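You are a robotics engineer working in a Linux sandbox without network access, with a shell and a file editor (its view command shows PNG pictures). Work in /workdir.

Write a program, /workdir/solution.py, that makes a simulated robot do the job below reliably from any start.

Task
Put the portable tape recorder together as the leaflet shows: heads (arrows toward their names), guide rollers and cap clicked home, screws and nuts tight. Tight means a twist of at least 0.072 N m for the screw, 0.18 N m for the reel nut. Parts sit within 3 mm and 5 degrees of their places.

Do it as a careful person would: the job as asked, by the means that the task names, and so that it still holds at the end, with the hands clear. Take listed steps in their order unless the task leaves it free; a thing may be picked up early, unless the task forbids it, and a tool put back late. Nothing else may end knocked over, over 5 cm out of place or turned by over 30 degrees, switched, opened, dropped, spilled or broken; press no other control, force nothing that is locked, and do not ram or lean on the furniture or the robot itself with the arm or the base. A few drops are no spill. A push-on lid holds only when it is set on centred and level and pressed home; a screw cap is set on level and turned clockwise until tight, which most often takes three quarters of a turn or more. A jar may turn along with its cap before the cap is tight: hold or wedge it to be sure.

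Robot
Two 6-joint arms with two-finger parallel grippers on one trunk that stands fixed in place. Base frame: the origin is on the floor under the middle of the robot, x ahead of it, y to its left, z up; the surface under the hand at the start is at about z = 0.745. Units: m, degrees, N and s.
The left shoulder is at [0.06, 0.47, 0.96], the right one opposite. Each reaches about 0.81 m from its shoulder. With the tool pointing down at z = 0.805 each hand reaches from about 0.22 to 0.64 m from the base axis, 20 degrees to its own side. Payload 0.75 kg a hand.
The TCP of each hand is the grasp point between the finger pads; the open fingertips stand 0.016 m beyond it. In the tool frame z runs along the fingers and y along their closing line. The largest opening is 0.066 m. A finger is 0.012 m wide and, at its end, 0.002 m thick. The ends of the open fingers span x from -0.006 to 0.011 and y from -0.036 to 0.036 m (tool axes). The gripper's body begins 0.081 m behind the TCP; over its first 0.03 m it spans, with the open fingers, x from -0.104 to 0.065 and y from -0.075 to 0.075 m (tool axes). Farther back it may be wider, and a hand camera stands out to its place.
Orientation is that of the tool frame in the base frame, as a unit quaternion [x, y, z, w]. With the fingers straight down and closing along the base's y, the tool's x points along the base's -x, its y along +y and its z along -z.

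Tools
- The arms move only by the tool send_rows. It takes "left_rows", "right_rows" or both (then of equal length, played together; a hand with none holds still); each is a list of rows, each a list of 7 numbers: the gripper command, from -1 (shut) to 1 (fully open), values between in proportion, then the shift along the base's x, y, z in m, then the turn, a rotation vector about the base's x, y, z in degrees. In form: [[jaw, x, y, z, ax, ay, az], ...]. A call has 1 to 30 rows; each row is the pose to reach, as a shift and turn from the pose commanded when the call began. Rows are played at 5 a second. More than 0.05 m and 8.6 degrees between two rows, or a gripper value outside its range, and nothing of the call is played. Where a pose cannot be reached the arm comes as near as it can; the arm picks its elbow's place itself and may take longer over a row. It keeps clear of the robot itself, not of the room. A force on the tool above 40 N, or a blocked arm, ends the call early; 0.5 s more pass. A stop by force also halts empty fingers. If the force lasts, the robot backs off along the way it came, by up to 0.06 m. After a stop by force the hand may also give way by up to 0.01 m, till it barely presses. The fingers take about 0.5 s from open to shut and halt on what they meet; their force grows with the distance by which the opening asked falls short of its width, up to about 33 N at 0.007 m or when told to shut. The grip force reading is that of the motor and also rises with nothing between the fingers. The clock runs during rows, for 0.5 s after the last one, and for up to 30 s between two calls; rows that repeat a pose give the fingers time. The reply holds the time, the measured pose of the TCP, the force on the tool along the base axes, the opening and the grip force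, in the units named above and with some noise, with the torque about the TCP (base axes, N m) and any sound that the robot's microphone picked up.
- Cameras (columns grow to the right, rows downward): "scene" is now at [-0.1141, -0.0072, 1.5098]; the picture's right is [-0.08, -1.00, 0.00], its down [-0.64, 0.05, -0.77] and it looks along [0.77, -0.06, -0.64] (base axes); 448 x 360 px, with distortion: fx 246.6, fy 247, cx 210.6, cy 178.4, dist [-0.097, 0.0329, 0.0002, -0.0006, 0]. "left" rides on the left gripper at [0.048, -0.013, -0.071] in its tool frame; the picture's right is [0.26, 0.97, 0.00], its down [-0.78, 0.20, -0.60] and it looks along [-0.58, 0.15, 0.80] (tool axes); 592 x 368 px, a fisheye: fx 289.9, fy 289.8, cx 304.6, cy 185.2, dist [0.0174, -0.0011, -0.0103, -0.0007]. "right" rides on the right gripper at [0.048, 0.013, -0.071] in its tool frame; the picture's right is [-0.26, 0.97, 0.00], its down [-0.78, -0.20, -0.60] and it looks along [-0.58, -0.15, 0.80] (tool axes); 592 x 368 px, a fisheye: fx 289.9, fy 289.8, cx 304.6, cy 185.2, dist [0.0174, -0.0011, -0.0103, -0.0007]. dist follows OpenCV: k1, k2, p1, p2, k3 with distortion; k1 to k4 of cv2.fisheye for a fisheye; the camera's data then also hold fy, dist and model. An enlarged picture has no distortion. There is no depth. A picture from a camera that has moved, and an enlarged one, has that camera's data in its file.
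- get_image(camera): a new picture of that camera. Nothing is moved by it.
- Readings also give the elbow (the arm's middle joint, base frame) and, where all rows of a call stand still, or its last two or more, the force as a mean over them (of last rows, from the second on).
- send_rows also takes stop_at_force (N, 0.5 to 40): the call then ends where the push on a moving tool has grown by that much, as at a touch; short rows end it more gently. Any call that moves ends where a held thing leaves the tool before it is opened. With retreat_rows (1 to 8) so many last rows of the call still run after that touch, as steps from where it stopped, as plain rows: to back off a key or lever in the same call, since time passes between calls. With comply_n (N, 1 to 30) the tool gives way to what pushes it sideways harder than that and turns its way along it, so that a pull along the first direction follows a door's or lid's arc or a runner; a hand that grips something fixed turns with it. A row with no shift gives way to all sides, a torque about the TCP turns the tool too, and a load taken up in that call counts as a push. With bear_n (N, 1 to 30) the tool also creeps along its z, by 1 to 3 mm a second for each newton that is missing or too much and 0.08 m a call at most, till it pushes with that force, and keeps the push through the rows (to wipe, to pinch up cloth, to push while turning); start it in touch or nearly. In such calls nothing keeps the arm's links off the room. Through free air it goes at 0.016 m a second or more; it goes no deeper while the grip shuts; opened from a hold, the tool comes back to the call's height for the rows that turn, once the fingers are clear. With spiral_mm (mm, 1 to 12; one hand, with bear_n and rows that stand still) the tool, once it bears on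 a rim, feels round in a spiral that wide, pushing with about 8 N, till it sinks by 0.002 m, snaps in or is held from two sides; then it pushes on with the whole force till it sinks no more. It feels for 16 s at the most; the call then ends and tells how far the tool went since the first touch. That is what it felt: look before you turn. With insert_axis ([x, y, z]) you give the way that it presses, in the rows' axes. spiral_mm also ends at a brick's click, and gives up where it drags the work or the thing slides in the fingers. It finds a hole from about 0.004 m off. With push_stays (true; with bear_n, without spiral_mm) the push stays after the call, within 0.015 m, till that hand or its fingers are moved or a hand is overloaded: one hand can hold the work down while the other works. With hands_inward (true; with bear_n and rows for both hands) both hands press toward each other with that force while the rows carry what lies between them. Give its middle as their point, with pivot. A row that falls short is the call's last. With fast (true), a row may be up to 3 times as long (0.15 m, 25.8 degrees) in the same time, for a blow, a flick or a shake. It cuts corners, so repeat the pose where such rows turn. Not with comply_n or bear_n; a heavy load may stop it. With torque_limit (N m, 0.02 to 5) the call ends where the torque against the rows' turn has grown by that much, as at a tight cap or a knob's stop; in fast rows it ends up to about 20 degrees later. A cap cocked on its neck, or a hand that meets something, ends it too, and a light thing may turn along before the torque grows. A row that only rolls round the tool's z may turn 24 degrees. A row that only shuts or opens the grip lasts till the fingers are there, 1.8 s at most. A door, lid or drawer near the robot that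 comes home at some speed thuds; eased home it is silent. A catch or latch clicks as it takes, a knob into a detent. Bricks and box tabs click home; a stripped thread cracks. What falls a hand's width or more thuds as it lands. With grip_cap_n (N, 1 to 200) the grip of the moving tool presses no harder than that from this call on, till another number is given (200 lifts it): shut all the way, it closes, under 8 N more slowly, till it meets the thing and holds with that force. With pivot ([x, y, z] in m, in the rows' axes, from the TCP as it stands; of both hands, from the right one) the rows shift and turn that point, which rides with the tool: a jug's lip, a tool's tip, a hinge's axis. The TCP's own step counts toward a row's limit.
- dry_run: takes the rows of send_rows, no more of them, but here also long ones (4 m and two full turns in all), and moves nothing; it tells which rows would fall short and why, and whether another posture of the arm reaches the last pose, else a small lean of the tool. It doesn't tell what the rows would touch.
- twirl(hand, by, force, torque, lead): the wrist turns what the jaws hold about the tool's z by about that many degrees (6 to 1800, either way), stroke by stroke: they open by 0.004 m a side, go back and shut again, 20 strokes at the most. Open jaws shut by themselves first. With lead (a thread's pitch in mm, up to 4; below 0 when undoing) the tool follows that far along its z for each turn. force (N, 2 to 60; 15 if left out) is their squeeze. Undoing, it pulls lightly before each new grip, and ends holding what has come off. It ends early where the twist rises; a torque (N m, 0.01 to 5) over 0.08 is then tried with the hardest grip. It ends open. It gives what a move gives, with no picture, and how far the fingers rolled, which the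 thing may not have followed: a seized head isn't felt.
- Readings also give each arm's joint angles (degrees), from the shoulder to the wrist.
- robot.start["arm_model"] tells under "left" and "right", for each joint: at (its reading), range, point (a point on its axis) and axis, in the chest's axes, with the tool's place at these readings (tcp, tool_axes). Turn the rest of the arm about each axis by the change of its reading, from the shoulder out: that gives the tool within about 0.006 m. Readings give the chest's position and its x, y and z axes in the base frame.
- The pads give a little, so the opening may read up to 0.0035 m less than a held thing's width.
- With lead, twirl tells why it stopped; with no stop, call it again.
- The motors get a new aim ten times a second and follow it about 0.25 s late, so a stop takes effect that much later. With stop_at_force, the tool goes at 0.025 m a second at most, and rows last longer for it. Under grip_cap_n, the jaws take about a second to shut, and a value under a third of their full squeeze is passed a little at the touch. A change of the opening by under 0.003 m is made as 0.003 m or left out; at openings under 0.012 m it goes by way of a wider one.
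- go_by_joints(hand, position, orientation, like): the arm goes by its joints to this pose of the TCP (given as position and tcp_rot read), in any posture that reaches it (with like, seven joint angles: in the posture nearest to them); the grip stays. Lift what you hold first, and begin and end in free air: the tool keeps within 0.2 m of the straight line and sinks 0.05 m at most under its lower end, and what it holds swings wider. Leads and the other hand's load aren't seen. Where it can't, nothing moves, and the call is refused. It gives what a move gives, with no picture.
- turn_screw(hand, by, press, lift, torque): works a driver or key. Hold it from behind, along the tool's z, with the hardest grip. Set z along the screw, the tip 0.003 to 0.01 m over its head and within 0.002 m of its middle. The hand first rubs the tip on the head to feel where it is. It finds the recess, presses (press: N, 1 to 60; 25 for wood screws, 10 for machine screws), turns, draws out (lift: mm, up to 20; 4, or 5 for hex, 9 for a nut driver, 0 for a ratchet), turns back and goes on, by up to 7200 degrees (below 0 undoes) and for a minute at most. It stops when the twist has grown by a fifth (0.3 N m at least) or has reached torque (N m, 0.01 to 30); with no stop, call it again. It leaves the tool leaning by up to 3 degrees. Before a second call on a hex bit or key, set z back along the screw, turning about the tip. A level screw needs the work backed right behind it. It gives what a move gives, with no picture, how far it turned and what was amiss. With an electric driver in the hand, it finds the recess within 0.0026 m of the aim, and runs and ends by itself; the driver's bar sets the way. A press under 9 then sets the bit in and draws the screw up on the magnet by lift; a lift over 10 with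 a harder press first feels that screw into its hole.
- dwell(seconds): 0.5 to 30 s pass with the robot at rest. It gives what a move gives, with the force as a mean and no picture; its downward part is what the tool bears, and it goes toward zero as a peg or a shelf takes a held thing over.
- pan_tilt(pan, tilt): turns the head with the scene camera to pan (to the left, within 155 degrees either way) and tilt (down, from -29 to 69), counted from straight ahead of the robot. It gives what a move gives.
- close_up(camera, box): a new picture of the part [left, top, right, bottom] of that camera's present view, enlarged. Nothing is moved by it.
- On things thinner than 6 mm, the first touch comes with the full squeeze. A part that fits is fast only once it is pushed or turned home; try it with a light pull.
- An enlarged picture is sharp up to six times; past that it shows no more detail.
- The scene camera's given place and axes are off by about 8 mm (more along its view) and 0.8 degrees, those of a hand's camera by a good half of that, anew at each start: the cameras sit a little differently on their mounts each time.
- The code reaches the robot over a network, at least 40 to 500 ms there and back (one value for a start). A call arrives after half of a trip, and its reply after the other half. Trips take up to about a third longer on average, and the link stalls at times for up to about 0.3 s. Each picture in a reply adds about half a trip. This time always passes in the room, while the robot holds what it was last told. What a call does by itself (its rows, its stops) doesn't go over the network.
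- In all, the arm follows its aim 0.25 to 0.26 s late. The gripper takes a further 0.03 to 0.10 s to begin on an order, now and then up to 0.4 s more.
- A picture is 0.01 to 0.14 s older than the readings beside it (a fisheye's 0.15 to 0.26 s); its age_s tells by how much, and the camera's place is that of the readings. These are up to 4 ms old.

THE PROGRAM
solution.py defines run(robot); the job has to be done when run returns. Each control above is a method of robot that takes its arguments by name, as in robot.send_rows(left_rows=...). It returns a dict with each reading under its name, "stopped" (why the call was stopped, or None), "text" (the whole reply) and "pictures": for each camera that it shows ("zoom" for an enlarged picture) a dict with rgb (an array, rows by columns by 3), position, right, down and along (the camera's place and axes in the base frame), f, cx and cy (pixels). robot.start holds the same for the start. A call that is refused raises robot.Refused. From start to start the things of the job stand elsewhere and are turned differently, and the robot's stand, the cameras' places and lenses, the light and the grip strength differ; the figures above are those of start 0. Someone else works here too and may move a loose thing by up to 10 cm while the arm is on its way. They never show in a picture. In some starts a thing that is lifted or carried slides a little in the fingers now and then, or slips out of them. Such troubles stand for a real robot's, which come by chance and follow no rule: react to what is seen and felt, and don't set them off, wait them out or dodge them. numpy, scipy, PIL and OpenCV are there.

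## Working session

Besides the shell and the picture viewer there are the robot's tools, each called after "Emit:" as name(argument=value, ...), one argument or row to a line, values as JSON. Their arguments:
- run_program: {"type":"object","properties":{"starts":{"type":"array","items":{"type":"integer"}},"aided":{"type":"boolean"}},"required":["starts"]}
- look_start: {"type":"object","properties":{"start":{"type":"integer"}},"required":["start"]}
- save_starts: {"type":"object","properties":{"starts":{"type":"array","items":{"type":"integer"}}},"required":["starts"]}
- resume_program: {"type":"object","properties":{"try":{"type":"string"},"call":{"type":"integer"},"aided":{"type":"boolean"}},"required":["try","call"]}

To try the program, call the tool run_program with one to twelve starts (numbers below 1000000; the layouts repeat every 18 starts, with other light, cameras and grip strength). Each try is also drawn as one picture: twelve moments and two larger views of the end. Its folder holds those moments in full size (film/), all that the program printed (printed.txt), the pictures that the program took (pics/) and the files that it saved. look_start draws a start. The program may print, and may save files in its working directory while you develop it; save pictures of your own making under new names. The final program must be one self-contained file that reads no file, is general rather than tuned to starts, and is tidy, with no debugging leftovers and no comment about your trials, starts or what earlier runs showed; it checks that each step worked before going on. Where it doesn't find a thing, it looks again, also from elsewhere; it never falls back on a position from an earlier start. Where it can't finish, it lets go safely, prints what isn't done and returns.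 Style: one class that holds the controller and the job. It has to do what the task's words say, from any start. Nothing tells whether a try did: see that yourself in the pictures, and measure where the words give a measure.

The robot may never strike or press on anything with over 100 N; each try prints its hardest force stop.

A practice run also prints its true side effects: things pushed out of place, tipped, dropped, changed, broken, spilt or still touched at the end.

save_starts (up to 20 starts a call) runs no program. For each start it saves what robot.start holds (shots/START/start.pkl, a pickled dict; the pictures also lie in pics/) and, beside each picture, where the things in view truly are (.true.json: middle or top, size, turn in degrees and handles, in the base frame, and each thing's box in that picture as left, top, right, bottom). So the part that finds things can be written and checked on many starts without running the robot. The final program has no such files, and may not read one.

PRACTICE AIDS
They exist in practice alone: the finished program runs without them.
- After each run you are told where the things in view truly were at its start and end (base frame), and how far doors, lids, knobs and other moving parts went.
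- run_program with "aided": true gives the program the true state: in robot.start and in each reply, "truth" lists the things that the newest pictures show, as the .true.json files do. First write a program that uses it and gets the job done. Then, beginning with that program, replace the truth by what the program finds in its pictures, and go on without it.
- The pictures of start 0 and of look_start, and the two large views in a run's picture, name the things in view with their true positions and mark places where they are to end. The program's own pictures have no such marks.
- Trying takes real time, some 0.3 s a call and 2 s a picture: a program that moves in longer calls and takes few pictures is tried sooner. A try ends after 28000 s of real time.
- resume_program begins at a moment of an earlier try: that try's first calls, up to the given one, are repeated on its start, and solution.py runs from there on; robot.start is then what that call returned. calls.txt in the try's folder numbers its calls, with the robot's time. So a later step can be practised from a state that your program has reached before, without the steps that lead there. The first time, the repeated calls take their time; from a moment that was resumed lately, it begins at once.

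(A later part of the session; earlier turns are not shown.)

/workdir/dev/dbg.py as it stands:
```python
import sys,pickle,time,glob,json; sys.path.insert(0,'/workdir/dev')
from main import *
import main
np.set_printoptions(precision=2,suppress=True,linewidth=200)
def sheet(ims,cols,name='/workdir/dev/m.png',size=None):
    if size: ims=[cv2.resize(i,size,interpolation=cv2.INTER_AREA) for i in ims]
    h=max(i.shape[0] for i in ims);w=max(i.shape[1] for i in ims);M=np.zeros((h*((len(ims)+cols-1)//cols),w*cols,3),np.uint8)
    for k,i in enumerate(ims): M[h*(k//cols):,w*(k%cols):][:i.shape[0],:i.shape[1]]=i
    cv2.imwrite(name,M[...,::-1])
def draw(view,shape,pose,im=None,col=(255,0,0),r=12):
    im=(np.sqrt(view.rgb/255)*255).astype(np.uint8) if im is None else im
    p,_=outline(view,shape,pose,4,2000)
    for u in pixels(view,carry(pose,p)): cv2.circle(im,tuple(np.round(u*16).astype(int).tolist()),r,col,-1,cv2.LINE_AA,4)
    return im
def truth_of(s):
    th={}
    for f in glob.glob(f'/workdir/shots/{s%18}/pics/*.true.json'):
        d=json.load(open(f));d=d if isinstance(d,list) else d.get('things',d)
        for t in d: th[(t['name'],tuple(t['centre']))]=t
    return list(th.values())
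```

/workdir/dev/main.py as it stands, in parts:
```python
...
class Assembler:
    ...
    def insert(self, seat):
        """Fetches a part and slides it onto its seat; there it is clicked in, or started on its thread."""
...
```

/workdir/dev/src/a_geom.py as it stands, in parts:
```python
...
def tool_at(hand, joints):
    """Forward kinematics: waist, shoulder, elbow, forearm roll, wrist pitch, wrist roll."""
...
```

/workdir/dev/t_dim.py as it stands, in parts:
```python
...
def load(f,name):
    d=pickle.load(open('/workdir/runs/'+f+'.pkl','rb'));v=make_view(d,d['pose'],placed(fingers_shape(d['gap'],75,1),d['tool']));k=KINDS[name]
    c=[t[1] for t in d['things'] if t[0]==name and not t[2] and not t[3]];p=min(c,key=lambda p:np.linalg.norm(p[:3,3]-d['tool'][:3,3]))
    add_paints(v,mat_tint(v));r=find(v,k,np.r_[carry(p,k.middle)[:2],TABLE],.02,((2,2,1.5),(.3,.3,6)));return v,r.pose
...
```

Emit:
run_program(
  starts=[0,2,3,5,14,19,24,29,43,48,62,67],
  aided=true,
)

```text
start 0: the program ran to its end; ended at 459 s after 374 calls; force stops 0; side effects: none; picture: runs/026_start0/film.png
truly, at the start (base frame, m): portable tape recorder middle [0.585, -0.114, 0.798], turned -91.0 degrees; head cover middle [0.429, -0.203, 0.762], turned -88.0 degrees; reel table middle [0.457, 0.185, 0.752], turned 179.0 degrees; empty reel middle [0.664, 0.161, 0.75], turned -64.0 degrees; reel table middle [0.496, -0.374, 0.752], turned -73.0 degrees; empty reel middle [0.632, -0.369, 0.75], turned 117.0 degrees; capstan sleeve middle [0.314, -0.44, 0.755], turned 68.0 degrees; pinch roller middle [0.343, -0.355, 0.753], turned 30.0 degrees; erase head middle [0.371, 0.275, 0.754], turned -96.0 degrees; record head middle [0.52, 0.16, 0.754],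 turned 148.0 degrees; playback head middle [0.435, 0.069, 0.754], turned -12.0 degrees; screw middle [0.378, 0.183, 0.748], turned 62.0 degrees; screw middle [0.407, -0.083, 0.748], turned 180.0 degrees; guide roller middle [0.405, 0.015, 0.754], turned 158.0 degrees; guide roller middle [0.427, -0.348, 0.754], turned -58.0 degrees; roller cap middle [0.391, 0.066, 0.751], turned 137.0 degrees
truly, at the end (base frame, m): portable tape recorder middle [0.585, -0.114, 0.798], turned -91.0 degrees; head cover middle [0.531, -0.095, 0.832], turned -91.0 degrees; reel table middle [0.457, 0.185, 0.752], turned 179.0 degrees; empty reel middle [0.664, 0.161, 0.75], turned -64.0 degrees; reel table middle [0.496, -0.374, 0.752], turned -73.0 degrees; empty reel middle [0.632, -0.369, 0.75], turned 117.0 degrees; capstan sleeve middle [0.314, -0.44, 0.755], turned 68.0 degrees; pinch roller middle [0.343, -0.355, 0.753], turned 30.0 degrees; erase head middle [0.532, -0.061, 0.829], turned -92.0 degrees; record head middle [0.531, -0.095, 0.83], turned -93.0 degrees; playback head middle [0.53, -0.129, 0.829], turned -91.0 degrees; screw middle [0.378, 0.183, 0.748], turned 62.0 degrees; screw middle [0.407, -0.083, 0.748], turned 180.0 degrees; guide roller middle [0.405, 0.015, 0.754], turned 158.0 degrees; guide roller middle [0.427, -0.348, 0.754], turned -58.0 degrees; roller cap middle [0.391, 0.066, 0.751], turned 137.0 degrees

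start 2: the program ran to its end; ended at 549 s after 333 calls; force stops 2, the hardest at 46 N; side effects: none; picture: runs/026_start2/film.png
truly, at the start (base frame, m): portable tape recorder middle [0.514, -0.05, 0.798], turned -90.0 degrees; head cover middle [0.358, -0.173, 0.762], turned -92.0 degrees; reel table middle [0.482, 0.183, 0.752], turned 44.0 degrees; empty reel middle [0.636, 0.228, 0.75], turned -152.0 degrees; reel table middle [0.282, -0.384, 0.752], turned -173.0 degrees; empty reel middle [0.552, -0.285, 0.75], turned -4.0 degrees; pinch roller middle [0.421, -0.38, 0.753], turned 92.0 degrees; erase head middle [0.279, -0.03, 0.754], turned -80.0 degrees; record head middle [0.383, 0.179, 0.754], turned 34.0 degrees; playback head middle [0.363, -0.02, 0.754], turned 38.0 degrees; screw middle [0.333, -0.06, 0.748], turned 86.0 degrees; screw middle [0.266, 0.232, 0.749], turned 41.0 degrees; guide roller middle [0.364, 0.075, 0.754], turned -112.0 degrees; guide roller middle [0.383, -0.291, 0.754], turned 160.0 degrees; roller cap middle [0.438, 0.252, 0.751], turned -80.0 degrees; reel nut middle [0.398, 0.343, 0.752], turned -12.0 degrees
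truly, at the end (base frame, m): portable tape recorder middle [0.514, -0.05, 0.798], turned -90.0 degrees; head cover middle [0.358, -0.173, 0.762], turned -92.0 degrees; reel table middle [0.482, 0.183, 0.752], turned 44.0 degrees; empty reel middle [0.636, 0.228, 0.75], turned -152.0 degrees; reel table middle [0.282, -0.384, 0.752], turned -173.0 degrees; empty reel middle [0.552, -0.285, 0.75], turned -4.0 degrees; pinch roller middle [0.421, -0.38, 0.753], turned 92.0 degrees; erase head middle [0.46, 0.002, 0.829], turned -89.0 degrees; record head middle [0.461, -0.032, 0.83], turned -90.0 degrees; playback head middle [0.445, -0.314, 0.754], turned 41.0 degrees; screw middle [0.333, -0.06, 0.748], turned 86.0 degrees; screw middle [0.266, 0.232, 0.749], turned 41.0 degrees; guide roller middle [0.364, 0.075, 0.754], turned -112.0 degrees; guide roller middle [0.383, -0.291, 0.754], turned 160.0 degrees; roller cap middle [0.438, 0.252, 0.751], turned -80.0 degrees; reel nut middle [0.398, 0.343, 0.752], turned -12.0 degrees
playback head: stopped in row 4 (right hand): the arm was blocked (hand on something outside); the commanded pose is now the measured one
playback head: stopped in row 25 (right hand): the force on the tool passed its limit at 46 N (the readings are from after the stop); the commanded pose is now the measured one
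playback head: stopped in row 24 (right hand): the force on the tool passed its limit at 46 N (the readings are from after the stop); the commanded pose is now the measured one

start 3: the program ran to its end; ended at 489 s after 316 calls; force stops 1, the hardest at 42 N; side effects: none; picture: runs/026_start3/film.png
truly, at the start (base frame, m): portable tape recorder middle [0.54, -0.064, 0.798], turned -81.0 degrees; head cover middle [0.352, -0.135, 0.762], turned -88.0 degrees; reel table middle [0.298, 0.276, 0.752], turned 22.0 degrees; empty reel middle [0.569, 0.286, 0.75], turned -170.0 degrees; reel table middle [0.438, -0.37, 0.752], turned 110.0 degrees; empty reel middle [0.573, -0.343, 0.75], turned -79.0 degrees; capstan sleeve middle [0.319, -0.297, 0.755], turned 143.0 degrees; pinch roller middle [0.452, -0.298, 0.753], turned 30.0 degrees; erase head middle [0.446, 0.317, 0.754], turned -68.0 degrees; record head middle [0.381, 0.134, 0.754], turned 155.0 degrees; playback head middle [0.274, 0.196, 0.754], turned 132.0 degrees; screw middle [0.344, 0.12, 0.748], turned -67.0 degrees; screw middle [0.311, -0.373, 0.749], turned -17.0 degrees; guide roller middle [0.343, 0.2, 0.754], turned -24.0 degrees; guide roller middle [0.351, -0.38, 0.754], turned 100.0 degrees; roller cap middle [0.402, 0.357, 0.751], turned -77.0 degrees
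truly, at the end (base frame, m): portable tape recorder middle [0.54, -0.064, 0.798], turned -81.0 degrees; head cover middle [0.352, -0.135, 0.762], turned -88.0 degrees; reel table middle [0.298, 0.276, 0.752], turned 22.0 degrees; empty reel middle [0.569, 0.286, 0.75], turned -170.0 degrees; reel table middle [0.438, -0.37, 0.752], turned 110.0 degrees; empty reel middle [0.573, -0.343, 0.75], turned -79.0 degrees; capstan sleeve middle [0.319, -0.297, 0.755], turned 143.0 degrees; pinch roller middle [0.452, -0.298, 0.753], turned 30.0 degrees; erase head middle [0.479, -0.021, 0.829], turned -82.0 degrees; record head middle [0.489, -0.078, 0.832], turned -149.0 degrees; playback head middle [0.274, 0.196, 0.754], turned 132.0 degrees; screw middle [0.344, 0.12, 0.748], turned -67.0 degrees; screw middle [0.311, -0.373, 0.749], turned -17.0 degrees; guide roller middle [0.343, 0.2, 0.754], turned -24.0 degrees; guide roller middle [0.351, -0.38, 0.754], turned 100.0 degrees; roller cap middle [0.402, 0.357, 0.751], turned -77.0 degrees
erase head: the erase head is not where it was
record head: the record head does not show on its place
record head: stopped in row 1 (right hand): the arm was blocked; the commanded pose is now the measured one
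record head: the record head does not show on its place

start 5: the program ran to its end; ended at 408 s after 226 calls; force stops 1, the hardest at 40 N; side effects: none; picture: runs/026_start5/film.png
truly, at the start (base frame, m): portable tape recorder middle [0.515, 0.05, 0.798], turned -90.0 degrees; head cover middle [0.36, -0.007, 0.762], turned -89.0 degrees; reel table middle [0.393, 0.313, 0.752], turned 175.0 degrees; empty reel middle [0.682, 0.363, 0.75], turned -66.0 degrees; reel table middle [0.356, -0.251, 0.752], turned 171.0 degrees; empty reel middle [0.549, -0.207, 0.75], turned 145.0 degrees; capstan sleeve middle [0.342, -0.138, 0.755], turned 36.0 degrees; pinch roller middle [0.43, -0.186, 0.753], turned 171.0 degrees; erase head middle [0.328, 0.106, 0.754], turned -154.0 degrees; record head middle [0.515, 0.281, 0.754], turned 165.0 degrees; playback head middle [0.427, 0.46, 0.754], turned -93.0 degrees; screw middle [0.351, -0.105, 0.748], turned -116.0 degrees; screw middle [0.298, 0.059, 0.748], turned -85.0 degrees; guide roller middle [0.493, 0.45, 0.754], turned 150.0 degrees; guide roller middle [0.263, -0.291, 0.754], turned -76.0 degrees; roller cap middle [0.245, -0.04, 0.751], turned 43.0 degrees
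truly, at the end (base frame, m): portable tape recorder middle [0.515, 0.05, 0.798], turned -90.0 degrees; head cover middle [0.36, -0.007, 0.762], turned -89.0 degrees; reel table middle [0.393, 0.313, 0.752], turned 175.0 degrees; empty reel middle [0.682, 0.363, 0.75], turned -66.0 degrees; reel table middle [0.356, -0.251, 0.752], turned 171.0 degrees; empty reel middle [0.549, -0.207, 0.75], turned 145.0 degrees; capstan sleeve middle [0.342, -0.138, 0.755], turned 36.0 degrees; pinch roller middle [0.43, -0.186, 0.753], turned 171.0 degrees; erase head middle [0.332, 0.104, 0.754], turned -163.0 degrees; record head middle [0.46, 0.102, 0.829], turned -93.0 degrees; playback head middle [0.427, 0.46, 0.754], turned -93.0 degrees; screw middle [0.351, -0.105, 0.748], turned -116.0 degrees; screw middle [0.298, 0.059, 0.748], turned -85.0 degrees; guide roller middle [0.493, 0.45, 0.754], turned 150.0 degrees; guide roller middle [0.263, -0.291, 0.754], turned -76.0 degrees; roller cap middle [0.245, -0.04, 0.751], turned 43.0 degrees
erase head: stopped in row 3 (left hand): the held thing left the tool; the commanded pose is now the measured one
erase head: the erase head does not show on its place
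erase head: the erase head is not where it was

start 14: the program ran to its end; ended at 489 s after 342 calls; force stops 3, the hardest at 56 N; side effects: none; picture: runs/026_start14/film.png
truly, at the start (base frame, m): portable tape recorder middle [0.58, 0.069, 0.798], turned -93.0 degrees; head cover middle [0.422, 0.006, 0.762], turned -88.0 degrees; reel table middle [0.35, 0.343, 0.752], turned 0.0 degrees; empty reel middle [0.645, 0.42, 0.75], turned -89.0 degrees; reel table middle [0.536, -0.231, 0.752], turned 159.0 degrees; empty reel middle [0.687, -0.254, 0.75], turned -49.0 degrees; capstan sleeve middle [0.312, -0.251, 0.755], turned 118.0 degrees; pinch roller middle [0.461, -0.266, 0.753], turned 125.0 degrees; erase head middle [0.313, 0.175, 0.759], turned 177.0 degrees; record head middle [0.503, 0.315, 0.754], turned -163.0 degrees; playback head middle [0.465, 0.402, 0.754], turned -57.0 degrees; screw middle [0.409, 0.16, 0.748], turned -162.0 degrees; screw middle [0.504, 0.399, 0.748], turned 173.0 degrees; guide roller middle [0.416, 0.116, 0.754], turned 152.0 degrees; guide roller middle [0.403, -0.199, 0.754], turned 58.0 degrees; roller cap middle [0.385, 0.264, 0.751], turned 111.0 degrees
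truly, at the end (base frame, m): portable tape recorder middle [0.58, 0.069, 0.798], turned -93.0 degrees; head cover middle [0.422, 0.006, 0.762], turned -88.0 degrees; reel table middle [0.35, 0.343, 0.752], turned 0.0 degrees; empty reel middle [0.645, 0.42, 0.75], turned -89.0 degrees; reel table middle [0.536, -0.231, 0.752], turned 159.0 degrees; empty reel middle [0.687, -0.254, 0.75], turned -49.0 degrees; capstan sleeve middle [0.312, -0.251, 0.755], turned 118.0 degrees; pinch roller middle [0.461, -0.266, 0.753], turned 125.0 degrees; erase head middle [0.528, 0.125, 0.83], turned -93.0 degrees; record head middle [0.527, 0.091, 0.83], turned -93.0 degrees; playback head middle [0.388, -0.119, 0.754], turned 55.0 degrees; screw middle [0.409, 0.16, 0.748], turned -162.0 degrees; screw middle [0.504, 0.399, 0.748], turned 173.0 degrees; guide roller middle [0.416, 0.116, 0.754], turned 152.0 degrees; guide roller middle [0.403, -0.199, 0.754], turned 58.0 degrees; roller cap middle [0.385, 0.264, 0.751], turned 111.0 degrees
erase head: the erase head is not where it was
playback head: stopped in row 26 (right hand): the force on the tool passed its limit at 42 N (the readings are from after the stop); the commanded pose is now the measured one
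playback head: stopped in row 26 (right hand): the force on the tool passed its limit at 43 N (the readings are from after the stop); the commanded pose is now the measured one
playback head: stopped in row 14 (right hand): the force on the tool passed its limit at 56 N (the readings are from after the stop); the commanded pose is now the measured one

start 19: the program ran to its end; ended at 803 s after 485 calls; force stops 0; side effects: none; picture: runs/026_start19/film.png
truly, at the start (base frame, m): portable tape recorder middle [0.547, 0.007, 0.798], turned -87.0 degrees; head cover middle [0.412, -0.23, 0.762], turned 168.0 degrees; reel table middle [0.411, 0.405, 0.752], turned 76.0 degrees; empty reel middle [0.565, 0.324, 0.75], turned 12.0 degrees; reel table middle [0.541, -0.206, 0.752], turned -150.0 degrees; empty reel middle [0.676, -0.302, 0.75], turned -98.0 degrees; capstan sleeve middle [0.319, -0.301, 0.755], turned -53.0 degrees; pinch roller middle [0.383, -0.325, 0.753], turned -74.0 degrees; erase head middle [0.483, 0.193, 0.754], turned 15.0 degrees; record head middle [0.34, 0.29, 0.754], turned 77.0 degrees; playback head middle [0.357, 0.34, 0.754], turned 113.0 degrees; screw middle [0.453, 0.334, 0.748], turned 4.0 degrees; screw middle [0.341, 0.126, 0.748], turned -107.0 degrees; guide roller middle [0.393, 0.116, 0.754], turned 151.0 degrees; guide roller middle [0.61, -0.191, 0.754], turned 69.0 degrees; roller cap middle [0.394, 0.208, 0.751], turned 76.0 degrees
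truly, at the end (base frame, m): portable tape recorder middle [0.547, 0.007, 0.798], turned -87.0 degrees; head cover middle [0.492, 0.021, 0.832], turned -87.0 degrees; reel table middle [0.411, 0.405, 0.752], turned 76.0 degrees; empty reel middle [0.565, 0.324, 0.75], turned 12.0 degrees; reel table middle [0.541, -0.206, 0.752], turned -150.0 degrees; empty reel middle [0.676, -0.302, 0.75], turned -98.0 degrees; capstan sleeve middle [0.319, -0.301, 0.755], turned -53.0 degrees; pinch roller middle [0.383, -0.325, 0.753], turned -74.0 degrees; erase head middle [0.483, 0.193, 0.754], turned 15.0 degrees; record head middle [0.34, 0.29, 0.754], turned 77.0 degrees; playback head middle [0.357, 0.34, 0.754], turned 113.0 degrees; screw middle [0.487, 0.085, 0.843], turned 86.0 degrees; screw middle [0.495, -0.043, 0.844], turned -150.0 degrees; guide roller middle [0.393, 0.116, 0.754], turned 151.0 degrees; guide roller middle [0.61, -0.191, 0.754], turned 69.0 degrees; roller cap middle [0.394, 0.208, 0.751], turned 76.0 degrees

start 24: the program ran to its end; ended at 801 s after 485 calls; force stops 0; side effects: none; picture: runs/026_start24/film.png
truly, at the start (base frame, m): portable tape recorder middle [0.59, -0.037, 0.798], turned -92.0 degrees; head cover middle [0.394, -0.112, 0.762], turned -94.0 degrees; reel table middle [0.476, 0.233, 0.752], turned 15.0 degrees; empty reel middle [0.638, 0.264, 0.75], turned -51.0 degrees; reel table middle [0.408, -0.303, 0.752], turned -143.0 degrees; empty reel middle [0.6, -0.301, 0.75], turned 16.0 degrees; capstan sleeve middle [0.298, 0.041, 0.755], turned -81.0 degrees; pinch roller middle [0.432, 0.066, 0.753], turned 6.0 degrees; erase head middle [0.449, 0.012, 0.754], turned 16.0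 degrees; record head middle [0.407, 0.255, 0.754], turned -123.0 degrees; playback head middle [0.396, 0.201, 0.754], turned 162.0 degrees; screw middle [0.298, -0.003, 0.748], turned 159.0 degrees; screw middle [0.305, 0.08, 0.748], turned 131.0 degrees; guide roller middle [0.438, 0.115, 0.754], turned -75.0 degrees; guide roller middle [0.455, -0.381, 0.754], turned -174.0 degrees; roller cap middle [0.347, 0.374, 0.751], turned -36.0 degrees
truly, at the end (base frame, m): portable tape recorder middle [0.589, -0.037, 0.798], turned -92.0 degrees; head cover middle [0.535, -0.018, 0.832], turned 88.0 degrees; reel table middle [0.476, 0.233, 0.752], turned 15.0 degrees; empty reel middle [0.638, 0.264, 0.75], turned -51.0 degrees; reel table middle [0.408, -0.303, 0.752], turned -143.0 degrees; empty reel middle [0.6, -0.301, 0.75], turned 16.0 degrees; capstan sleeve middle [0.298, 0.041, 0.755], turned -81.0 degrees; pinch roller middle [0.432, 0.066, 0.753], turned 6.0 degrees; erase head middle [0.449, 0.012, 0.754], turned 16.0 degrees; record head middle [0.407, 0.255, 0.754], turned -123.0 degrees; playback head middle [0.396, 0.201, 0.754], turned 162.0 degrees; screw middle [0.537, 0.046, 0.843], turned -58.0 degrees; screw middle [0.533, -0.082, 0.848], turned -106.0 degrees; guide roller middle [0.438, 0.115, 0.754], turned -75.0 degrees; guide roller middle [0.455, -0.381, 0.754], turned -174.0 degrees; roller cap middle [0.347, 0.374, 0.751], turned -36.0 degrees

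start 29: the program ran to its end; ended at 795 s after 481 calls; force stops 0; side effects: none; picture: runs/026_start29/film.png
truly, at the start (base frame, m): portable tape recorder middle [0.509, -0.003, 0.798], turned -91.0 degrees; head cover middle [0.351, 0.021, 0.762], turned 84.0 degrees; reel table middle [0.36, 0.316, 0.752], turned 108.0 degrees; empty reel middle [0.549, 0.36, 0.75], turned -158.0 degrees; reel table middle [0.467, -0.268, 0.752], turned -67.0 degrees; empty reel middle [0.605, -0.271, 0.75], turned 119.0 degrees; capstan sleeve middle [0.397, -0.339, 0.755], turned 17.0 degrees; pinch roller middle [0.351, -0.318, 0.753], turned -131.0 degrees; erase head middle [0.354, 0.149, 0.754], turned 20.0 degrees; record head middle [0.283, 0.302, 0.754], turned -11.0 degrees; playback head middle [0.565, 0.217, 0.754], turned 67.0 degrees; screw middle [0.424, 0.264, 0.749], turned -148.0 degrees; screw middle [0.43, 0.394, 0.748], turned 168.0 degrees; guide roller middle [0.507, 0.24, 0.754], turned -156.0 degrees; guide roller middle [0.39, -0.239, 0.754], turned -140.0 degrees; roller cap middle [0.487, 0.195, 0.751], turned -90.0 degrees
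truly, at the end (base frame, m): portable tape recorder middle [0.509, -0.003, 0.798], turned -91.0 degrees; head cover middle [0.456, 0.016, 0.832], turned -91.0 degrees; reel table middle [0.36, 0.316, 0.752], turned 108.0 degrees; empty reel middle [0.549, 0.36, 0.75], turned -158.0 degrees; reel table middle [0.467, -0.268, 0.752], turned -67.0 degrees; empty reel middle [0.605, -0.271, 0.75], turned 119.0 degrees; pinch roller middle [0.351, -0.318, 0.753], turned -131.0 degrees; erase head middle [0.354, 0.149, 0.754], turned 20.0 degrees; record head middle [0.283, 0.302, 0.754], turned -11.0 degrees; playback head middle [0.565, 0.217, 0.754], turned 67.0 degrees; screw middle [0.456, 0.08, 0.843], turned 175.0 degrees; screw middle [0.454, -0.048, 0.843], turned 49.0 degrees; guide roller middle [0.507, 0.24, 0.754], turned -156.0 degrees; guide roller middle [0.39, -0.239, 0.754], turned -140.0 degrees; roller cap middle [0.487, 0.195, 0.751], turned -90.0 degrees; reel nut middle [0.412, 0.204, 0.752], turned 80.0 degrees

start 43: the program ran to its end; ended at 517 s after 330 calls; force stops 3, the hardest at 49 N; side effects: none; picture: runs/026_start43/film.png
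truly, at the start (base frame, m): portable tape recorder middle [0.514, -0.05, 0.798], turned -90.0 degrees; head cover middle [0.363, -0.054, 0.762], turned -87.0 degrees; reel table middle [0.38, 0.183, 0.752], turned 110.0 degrees; empty reel middle [0.624, 0.303, 0.75], turned -164.0 degrees; reel table middle [0.447, -0.308, 0.752], turned 89.0 degrees; empty reel middle [0.585, -0.317, 0.75], turned -129.0 degrees; capstan sleeve middle [0.355, -0.357, 0.755], turned -145.0 degrees; pinch roller middle [0.368, -0.224, 0.753], turned -22.0 degrees; erase head middle [0.347, -0.161, 0.754], turned -3.0 degrees; record head middle [0.417, 0.35, 0.754], turned 0.0 degrees; playback head middle [0.292, 0.228, 0.754], turned -155.0 degrees; screw middle [0.42, -0.255, 0.748], turned -96.0 degrees; screw middle [0.459, 0.19, 0.749], turned -34.0 degrees; guide roller middle [0.336, 0.321, 0.754], turned -125.0 degrees; guide roller middle [0.316, -0.391, 0.754], turned -166.0 degrees; roller cap middle [0.36, 0.066, 0.751], turned -105.0 degrees
truly, at the end (base frame, m): portable tape recorder middle [0.514, -0.05, 0.798], turned -90.0 degrees; head cover middle [0.363, -0.054, 0.762], turned -87.0 degrees; reel table middle [0.38, 0.183, 0.752], turned 110.0 degrees; empty reel middle [0.624, 0.303, 0.75], turned -164.0 degrees; reel table middle [0.447, -0.308, 0.752], turned 89.0 degrees; empty reel middle [0.585, -0.317, 0.75], turned -129.0 degrees; pinch roller middle [0.439, -0.136, 0.823], turned -9.0 degrees; erase head middle [0.347, -0.161, 0.754], turned -3.0 degrees; record head middle [0.417, 0.35, 0.754], turned 0.0 degrees; playback head middle [0.292, 0.228, 0.754], turned -155.0 degrees; screw middle [0.42, -0.255, 0.748], turned -96.0 degrees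; screw middle [0.459, 0.19, 0.749], turned -34.0 degrees; guide roller middle [0.47, 0.076, 0.824], turned -15.0 degrees; guide roller middle [0.316, -0.391, 0.754], turned -166.0 degrees; roller cap middle [0.439, -0.135, 0.837], turned -172.0 degrees; reel nut middle [0.566, 0.178, 0.752], turned 164.0 degrees
guide roller: stopped in row 11 (right hand): the force on the tool passed its limit at 49 N (the readings are from after the stop); the commanded pose is now the measured one
guide roller: stopped in row 10 (right hand): the force on the tool passed its limit at 40 N (the readings are from after the stop); the commanded pose is now the measured one
guide roller: stopped in row 12 (right hand): the force on the tool passed its limit at 40 N (the readings are from after the stop); the commanded pose is now the measured one

start 48: the program ran to its end; ended at 417 s after 325 calls; force stops 1, the hardest at 46 N; side effects: none; picture: runs/026_start48/film.png
truly, at the start (base frame, m): portable tape recorder middle [0.578, -0.031, 0.798], turned -77.0 degrees; head cover middle [0.396, -0.124, 0.762], turned -83.0 degrees; reel table middle [0.428, 0.201, 0.752], turned 4.0 degrees; empty reel middle [0.724, 0.251, 0.75], turned 135.0 degrees; reel table middle [0.319, -0.313, 0.752], turned 57.0 degrees; empty reel middle [0.636, -0.323, 0.75], turned 78.0 degrees; pinch roller middle [0.445, -0.293, 0.753], turned -102.0 degrees; erase head middle [0.301, 0.146, 0.754], turned -102.0 degrees; record head middle [0.398, 0.074, 0.754], turned -66.0 degrees; playback head middle [0.404, 0.353, 0.754], turned 134.0 degrees; guide roller middle [0.559, 0.255, 0.754], turned -107.0 degrees; guide roller middle [0.39, -0.327, 0.754], turned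 2.0 degrees; roller cap middle [0.391, 0.007, 0.751], turned 116.0 degrees; reel nut middle [0.36, 0.221, 0.752], turned 3.0 degrees; reel nut middle [0.453, -0.378, 0.752], turned 86.0 degrees; cross screwdriver middle [0.319, -0.139, 0.76], turned -89.0 degrees
truly, at the end (base frame, m): portable tape recorder middle [0.578, -0.031, 0.798], turned -77.0 degrees; head cover middle [0.396, -0.124, 0.762], turned -83.0 degrees; reel table middle [0.428, 0.201, 0.752], turned 4.0 degrees; empty reel middle [0.724, 0.251, 0.75], turned 135.0 degrees; reel table middle [0.319, -0.313, 0.752], turned 57.0 degrees; empty reel middle [0.636, -0.323, 0.75], turned 78.0 degrees; capstan sleeve middle [0.547, -0.125, 0.825], turned -94.0 degrees; pinch roller middle [0.523, -0.13, 0.823], turned -40.0 degrees; erase head middle [0.301, 0.146, 0.754], turned -102.0 degrees; record head middle [0.398, 0.074, 0.754], turned -66.0 degrees; playback head middle [0.404, 0.353, 0.754], turned 134.0 degrees; guide roller middle [0.506, 0.082, 0.824], turned -36.0 degrees; guide roller middle [0.563, -0.164, 0.824], turned 96.0 degrees; roller cap middle [0.523, -0.131, 0.837], turned 89.0 degrees; reel nut middle [0.36, 0.221, 0.752], turned 3.0 degrees; reel nut middle [0.453, -0.378, 0.752], turned 86.0 degrees
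truly, parts that move: brown mailer front wall turns from 90 (shut) to 0 (open) degrees: 0 at the start, 0 to 0 on the way, 0 at the end
guide roller: stopped in row 23 (right hand): the force on the tool passed its limit at 46 N (the readings are from after the stop); the commanded pose is now the measured one

start 62: the program ran to its end; ended at 616 s after 412 calls; force stops 0; side effects: none; picture: runs/026_start62/film.png
truly, at the start (base frame, m): portable tape recorder middle [0.535, 0.024, 0.798], turned -90.0 degrees; head cover middle [0.374, -0.049, 0.762], turned 95.0 degrees; reel table middle [0.419, 0.364, 0.752], turned -29.0 degrees; empty reel middle [0.595, 0.319, 0.75], turned -119.0 degrees; reel table middle [0.309, -0.233, 0.752], turned 98.0 degrees; empty reel middle [0.521, -0.258, 0.75], turned -10.0 degrees; capstan sleeve middle [0.368, 0.088, 0.755], turned -91.0 degrees; pinch roller middle [0.413, -0.346, 0.753], turned 96.0 degrees; erase head middle [0.353, 0.297, 0.754], turned -145.0 degrees; record head middle [0.339, 0.246, 0.754], turned 97.0 degrees; playback head middle [0.391, 0.158, 0.754], turned 3.0 degrees; screw middle [0.296, 0.315, 0.748], turned -173.0 degrees; screw middle [0.339, -0.153, 0.749], turned 113.0 degrees; guide roller middle [0.462, 0.287, 0.754], turned -158.0 degrees; guide roller middle [0.33, -0.35, 0.754], turned 56.0 degrees; roller cap middle [0.459, 0.225, 0.751], turned 152.0 degrees
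truly, at the end (base frame, m): portable tape recorder middle [0.535, 0.024, 0.798], turned -90.0 degrees; head cover middle [0.374, -0.049, 0.762], turned 95.0 degrees; reel table middle [0.419, 0.364, 0.752], turned -29.0 degrees; empty reel middle [0.595, 0.319, 0.75], turned -119.0 degrees; reel table middle [0.583, -0.048, 0.822], turned 9.0 degrees; empty reel middle [0.583, -0.048, 0.834], turned -19.0 degrees; capstan sleeve middle [0.368, 0.088, 0.755], turned -91.0 degrees; pinch roller middle [0.413, -0.346, 0.753], turned 96.0 degrees; erase head middle [0.353, 0.297, 0.754], turned -145.0 degrees; record head middle [0.339, 0.246, 0.754], turned 97.0 degrees; playback head middle [0.391, 0.158, 0.754], turned 3.0 degrees; screw middle [0.296, 0.315, 0.748], turned -173.0 degrees; screw middle [0.339, -0.153, 0.749], turned 113.0 degrees; guide roller middle [0.462, 0.287, 0.754], turned -158.0 degrees; guide roller middle [0.33, -0.35, 0.754], turned 56.0 degrees; roller cap middle [0.459, 0.225, 0.751], turned 152.0 degrees

start 67: the program ran to its end; ended at 181 s after 78 calls; force stops 3, the hardest at 47 N; side effects: none; picture: runs/026_start67/film.png
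truly, at the start (base frame, m): portable tape recorder middle [0.52, 0.019, 0.798], turned -93.0 degrees; head cover middle [0.36, -0.083, 0.762], turned -96.0 degrees; reel table middle [0.391, 0.345, 0.752], turned -135.0 degrees; empty reel middle [0.534, 0.311, 0.75], turned 44.0 degrees; reel table middle [0.365, -0.292, 0.752], turned 42.0 degrees; empty reel middle [0.519, -0.236, 0.75], turned 98.0 degrees; capstan sleeve middle [0.297, -0.189, 0.755], turned 177.0 degrees; pinch roller middle [0.226, -0.352, 0.753], turned -175.0 degrees; erase head middle [0.303, 0.171, 0.754], turned -168.0 degrees; record head middle [0.3, 0.012, 0.754], turned 172.0 degrees; playback head middle [0.418, 0.216, 0.754], turned 2.0 degrees; screw middle [0.363, 0.022, 0.748], turned -111.0 degrees; screw middle [0.399, -0.185, 0.748], turned -108.0 degrees; guide roller middle [0.254, 0.288, 0.754], turned -131.0 degrees; guide roller middle [0.293, -0.321, 0.754], turned 38.0 degrees; roller cap middle [0.297, 0.065, 0.751], turned -54.0 degrees
truly, at the end (base frame, m): portable tape recorder middle [0.52, 0.019, 0.798], turned -93.0 degrees; head cover middle [0.36, -0.083, 0.762], turned -96.0 degrees; reel table middle [0.391, 0.345, 0.752], turned -135.0 degrees; empty reel middle [0.534, 0.311, 0.75], turned 44.0 degrees; reel table middle [0.365, -0.292, 0.752], turned 42.0 degrees; empty reel middle [0.519, -0.236, 0.75], turned 98.0 degrees; capstan sleeve middle [0.297, -0.189, 0.755], turned 177.0 degrees; pinch roller middle [0.226, -0.352, 0.753], turned -175.0 degrees; erase head middle [0.303, 0.171, 0.754], turned -168.0 degrees; record head middle [0.3, 0.012, 0.754], turned 172.0 degrees; playback head middle [0.418, 0.216, 0.754], turned 2.0 degrees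; screw middle [0.363, 0.022, 0.748], turned -111.0 degrees; screw middle [0.399, -0.185, 0.748], turned -108.0 degrees; guide roller middle [0.254, 0.288, 0.754], turned -131.0 degrees; guide roller middle [0.293, -0.321, 0.754], turned 38.0 degrees; roller cap middle [0.297, 0.065, 0.751], turned -54.0 degrees
reel table: stopped in row 4 (right hand): the force on the tool passed its limit at 47 N (the readings are from after the stop); the commanded pose is now the measured one
reel table: stopped in row 11 (right hand): the force on the tool passed its limit at 47 N (the readings are from after the stop); the commanded pose is now the measured one
reel table: stopped in row 11 (right hand): the force on the tool passed its limit at 40 N (the readings are from after the stop); the commanded pose is now the measured one
```

```bash
cd /workdir/runs; sort -k3 -n /tmp/mem.log | tail -1; for s in 67 43 2 14 48; do echo "== $s"; grep "SURVEY" 026_start$s/log.txt | head -1| cut -c1-200; grep -B2 "!!" 026_start$s/log.txt | grep -v "##" | sed 's/: the force on the tool passed its limit//; s/(the readings.*the commanded[a-z ]*//' | cut -c1-190 | head -8; done; head -24 026_start67/log.txt | cut -c1-150
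```

```text
Mem:            3984        3183         693          13         330         801
== 67
    91 SURVEY 19 rec [524.9  22.5 814. ] -92.27 err [ 0.5  0.   0.1  0.6  1.5 -2.9] [ 0.2 -0.1  0.   0.8 -0.6  2.3] [-8.2  8.8 -0.5  0.  -0.1  0.4] cpu 33.85 MB 298
   114 look right -> v008
   114   rest reel table True 0.47 0.81 moved [-0.26  0.76  0.42] at [ 366.4 -288.7  751.7] tilt 0.21
   118   !! stopped in row 4 (right hand) at 47 N (the readings are from after the stop); the commande ['follow', 'g', 'glide', 'settle', 'g']
--
   126 state at call 59
   126 TAKE reel table right lean -30 cost 0.78 rise 0.0 last True end [564.  -51.1 814.1] 18 0 tilts 30 30 cpu 49.6
   151   !! stopped in row 11 (right hand) at 47 N (the readings are from after the stop); the command ['follow', 'g', 'glide', 'travel', 'take']
--
== 43
    86 SURVEY 19 rec [519.6 -50.1 813.8] -89.63 err [-0.6  0.  -0.1  1.7  0.  -2.5] [ 0.6  0.2  0.  -2.3  0.2  0.8] [-11.2  20.9  -0.7   0.   -0.   -0. ] cpu 29.54 MB 279
   446 state at call 296
   446 TAKE guide roller right lean -10 cost 0.02 rise 0.0 last True end [ 468.9 -176.9  813.6] 100 0 tilts 10 10 cpu 41.15
   456   !! stopped in row 11 (right hand) at 49 N (the readings are from after the stop); the command ['follow', 'g', 'glide', 'travel', 'take']
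--
   463 state at call 313
   463 TAKE guide roller right lean -20 cost 0.14 rise 0.0 last True end [ 468.9 -176.9  813.6] 110 0 tilts 20 20 cpu 56.85
   487   !! stopped in row 10 (right hand) at 40 N (the readings are from after the stop); the command ['follow', 'g', 'glide', 'travel', 'take']
--
== 2
    86 SURVEY 19 rec [519.4 -56.6 814.3] -90.5 err [ 0.3 -0.3  0.  -2.9 -1.5 -3.3] [-0.7 -0.   0.  -0.3  2.  -2. ] [ 4.5  3.5 -0.2  0.  -0.  -1.3] cpu 29.55 MB 297
   471   rest playback head True 0.79 0.84 moved [-0.1  1.5  0.5] at [ 439.9 -318.5  754.5] tilt 89.93
   476   !! stopped in row 4 (right hand): the arm was blocked (hand on something outside); the commanded pose is now the measured one ['follow', 'g', 'glide', 'settle', 'g']
--
   484 state at call 314
   484 TAKE playback head right lean -45 cost 1.87 rise 0.0 last True end [458.5 -72.2 822.1] -91 0 tilts 45 45 cpu 63.49
   515   !! stopped in row 25 (right hand) at 46 N (the readings are from after the stop); the command ['follow', 'g', 'glide', 'travel', 'take']
--
   521 state at call 331
== 14
    70 SURVEY 19 rec [589.2  66.7 813.9] -93.5 err [-0.6  0.2 -0.1  1.  -1.5  3.1] [ 0.5  0.1 -0.  -2.1 -0.6  0.6] [-6.8  3.9 -0.6  0.  -0.1  0.5] cpu 31.41 MB 298
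   415   grip 27 -> 26.5 0.1
   416 TAKE playback head right lean -50 cost 2.71 rise 0.0 last True end [528.3  53.6 821.5] -94 0 tilts 40 50 cpu 69.55
   428   !! stopped in row 26 (right hand) at 42 N (the readings are from after the stop); the command ['follow', 'g', 'glide', 'travel', 'take']
--
   433 state at call 323
   433 TAKE playback head right lean -50 cost 4.22 rise 0.0 last True end [528.3  53.6 821.5] -94 0 tilts 40 50 cpu 88.89
   460   !! stopped in row 26 (right hand) at 43 N (the readings are from after the stop); the command ['follow', 'g', 'glide', 'travel', 'take']
--
== 48
    70 SURVEY 19 rec [583.6 -23.1 814.2] -76.35 err [ 0.9  0.2 -0.3 -0.4  2.1 -3.9] [-0.  -0.1  0.   1.9 -1.5  2.8] [  1.1 -18.   -0.3   0.   -0.1   0.6] cpu 32.88 MB 298
   304 state at call 241
   304 TAKE guide roller right lean 15 cost 0.17 rise 0.0 last True end [ 566.3 -156.7  814.6] 44 0 tilts 15 15 cpu 42.1
   315   !! stopped in row 23 (right hand) at 46 N (the readings are from after the stop); the command ['follow', 'g', 'glide', 'travel', 'take']
     2   grip 66 -> 66.0 0.0
     6   grip 66 -> 66.0 0.2
    14 overview [1920  695] -> v001
    14   spot 0.1 [526.2  14.9 803.3] -92.64
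    42 look left -> v002
    42   fingers True 0.93 164 [-1.5 -3.1  5.2  0.3 -0.6 -0.9]
    42   rec True 0.88 435 [ 2.6  9.8  5.8  2.3 -0.9 -2.3]
    51 look left -> v003
    51   fingers True 0.84 165 [ 0.2  0.2 -0.5  0.1  0.   0.2]
    51   rec True 0.75 354 [-0.2  2.   1.1  0.1  0.3  0.2]
    58 look left -> v004
    58   fingers True 0.91 164 [-0.  -0.1  0.1 -0.  -0.1 -0.1]
    58   rec True 0.83 439 [ 0.6  0.5  0.6  0.2 -0.4  0. ]
    75 look right -> v005
    75   fingers True 0.95 186 [ 1.5 -0.6 -3.6  0.  -0.5  0.1]
    75   rec True 0.85 410 [ 0.9  6.2 -3.2  1.3 -1.8  2.8]
    84 look right -> v006
    84   fingers True 0.97 185 [-0.  -0.  -0.1  0.  -0.  -0.1]
    84   rec True 0.81 398 [-1.  -1.7 -0.  -0.6 -0.5  0.5]
    91 look right -> v007
    91   fingers True 0.93 185 [ 0.  0.  0.  0. -0.  0.]
    91   rec True 0.82 313 [ 0.3  0.8  0.1  0.2  0.1 -0. ]
    91   things 0.74 block:1.45 hever:1.28 emeel:1.43 emeel:1.43 reble:1.48 reble:1.40 scver:1.27 caeve:1.33 guler:1.30 guler:1.27 renut:1.42 renut:1.
    91 SURVEY 19 rec [524.9  22.5 814. ] -92.27 err [ 0.5  0.   0.1  0.6  1.5 -2.9] [ 0.2 -0.1  0.   0.8 -0.6  2.3] [-8.2  8.8 -0.5  0.  -0.1  0.4] cp
```

```bash
cd /workdir/runs; for s in 67 62 48 19; do stat -c '%y %n' 026_start$s/v001.pkl 026_start$s/v010.pkl 026_start$s/log.txt | cut -c12-19,36-; done; ls 026_start67/film; cat > /tmp/st.py <<'E'
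import sys;sys.path.insert(0,'/workdir/dev')
from dbg import *
for d in sys.argv[1:]:
    for c in pickle.load(open(f'/workdir/runs/{d}/calls.pkl','rb')):
        if c['stopped']:
            T=tool_at(c['hand'],c['q']);A=tool_at(c['hand'],c['aim']);print(d[4:],round(c['t']),c['hand'][0],'at',(T[:3,3]*1e3).round(),'z',T[:3,2],'x',T[:3,0],'aim',(A[:3,3]*1e3).round(),'q',np.degrees(c['q']).round(),'F',np.round(c['F']))
E
python3 /tmp/st.py 026_start{67,43,2,14,48,3,5}
```

```text
13:27:54 026_start67/v001.pkl
13:35:16 026_start67/v010.pkl
13:36:05 026_start67/log.txt
13:27:37 026_start62/v001.pkl
13:32:53 026_start62/v010.pkl
14:15:39 026_start62/log.txt
13:28:26 026_start48/v001.pkl
13:33:48 026_start48/v010.pkl
13:52:20 026_start48/log.txt
13:26:55 026_start19/v001.pkl
13:32:40 026_start19/v010.pkl
14:25:31 026_start19/log.txt
00_0s.png
01_11s.png
02_14s.png
03_41s.png
04_57s.png
05_71s.png
06_76s.png
07_90s.png
08_119s.png
09_150s.png
10_158s.png
11_181s.png
start67 118 r at [ 378. -302.  822.] z [-0.05  0.5  -0.86] x [ 0.22 -0.84 -0.5 ] aim [ 367. -298.  790.] q [  12.   17.  124.   45.   45. -126.] F [2. 0. 0.]
start67 151 r at [ 316. -449.  880.] z [-0.15  0.32 -0.94] x [-0.65  0.68  0.34] aim [ 387. -311.  820.] q [ -8.   0. 130.  19.  63.  29.] F [0. 1. 1.]
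start67 181 r at [ 312. -460.  881.] z [-0.18  0.4  -0.9 ] x [-0.65  0.64  0.41] aim [ 392. -317.  815.] q [-13.   2. 129.  22.  67.  21.] F [ 2. -0. -0.]
start43 456 r at [ 294. -469.  876.] z [-0.14  0.05 -0.99] x [-0.95  0.27  0.15] aim [ 338. -387.  832.] q [ -2.  -6. 135.   3.  59.  12.] F [ 3.  1. -1.]
start43 487 r at [ 291. -491.  879.] z [-0.13  0.24 -0.96] x [-0.7   0.67  0.26] aim [ 343. -402.  830.] q [-15.  -4. 134.  13.  62.  22.] F [ 1.  1. -1.]
start43 517 r at [ 287. -468.  876.] z [-0.    0.01 -1.  ] x [-1.    0.02  0.  ] aim [ 327. -387.  832.] q [  0. -12. 142.   1.  51.   1.] F [ 2.  0. -1.]
start2 476 r at [ 470. -336.  805.] z [-0.37  0.7  -0.61] x [ 0.3  -0.54 -0.79] aim [ 458. -331.  783.] q [  -1.   46.   85.   45.   83. -139.] F [-2. -0.  0.]
start2 515 r at [ 364. -485.  884.] z [-0.12  0.46 -0.88] x [-0.55 -0.77 -0.33] aim [ 470. -347.  816.] q [-18.  10. 119.  25.  70. -89.] F [ 2. -1.  0.]
start2 549 r at [ 369. -471.  883.] z [-0.07  0.39 -0.92] x [-0.5  -0.81 -0.3 ] aim [ 466. -342.  823.] q [-14.   7. 121.  24.  64. -87.] F [ 2. -1. -1.]
start14 428 r at [ 336. -347.  888.] z [-0.16  0.43 -0.89] x [-0.41 -0.85 -0.34] aim [ 419. -138.  829.] q [  7.   3. 126.  30.  61. -78.] F [ 3.  0. -2.]
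start14 460 r at [ 339. -344.  888.] z [-0.17  0.42 -0.89] x [-0.37 -0.87 -0.34] aim [ 421. -139.  829.] q [  8.   4. 125.  30.  62. -79.] F [ 2. -0. -2.]
start14 489 r at [ 344. -335.  883.] z [-0.21  0.43 -0.88] x [-0.65  0.62  0.45] aim [ 424. -142.  826.] q [  9.   7. 122.  31.  63.  38.] F [1. 1. 0.]
start48 315 r at [ 329. -447.  879.] z [-0.01  0.18 -0.98] x [-0.52 -0.84 -0.15] aim [ 396. -335.  832.] q [ -3.  -4. 133.  13.  53. -70.] F [ 2. -0. -1.]
start3 428 r at [475. -52. 838.] z [ 0.05  0.26 -0.96] x [-0.27 -0.92 -0.27] aim [456. -78. 780.] q [ 42.  47.  61.  11.  60. -36.] F [5. 5. 1.]
start3 452 r at [463. -85. 891.] z [-0.12 -0.13 -0.98] x [ 0.77  0.61 -0.17] aim [489. -56. 900.] q [  44.   66.   13.   -1.  111. -175.] F [ 2.  3. -2.]
start5 140 l at [320. 106. 787.] z [ 0.02 -0.18 -0.98] x [-0.04  0.98 -0.18] aim [328.  96. 807.] q [-52.  30. 104.  -9.  38.  42.] F [-2.  2.  1.]
start5 322 r at [460.  89. 836.] z [ 0.01  0.59 -0.8 ] x [0.   0.8  0.59] aim [448.  52. 752.] q [ 48.  64.  33.  28.  57. 128.] F [ 7. 10.  3.]
```

```bash
cd /workdir/runs; python3 - <<'E'
import cv2,glob,numpy as np
fs=[sorted(glob.glob(f'026_start{s}/film/*'))[-1] for s in (67,43,14,2)]
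ims=[cv2.imread(f) for f in fs];print(ims[0].shape)
ims=[cv2.resize(i,(640,int(640*i.shape[0]/i.shape[1])),interpolation=cv2.INTER_AREA) for i in ims]
cv2.imwrite('/tmp/m.png',np.vstack([np.hstack(ims[:2]),np.hstack(ims[2:])]))
E
```

```text
(400, 640, 3)
```

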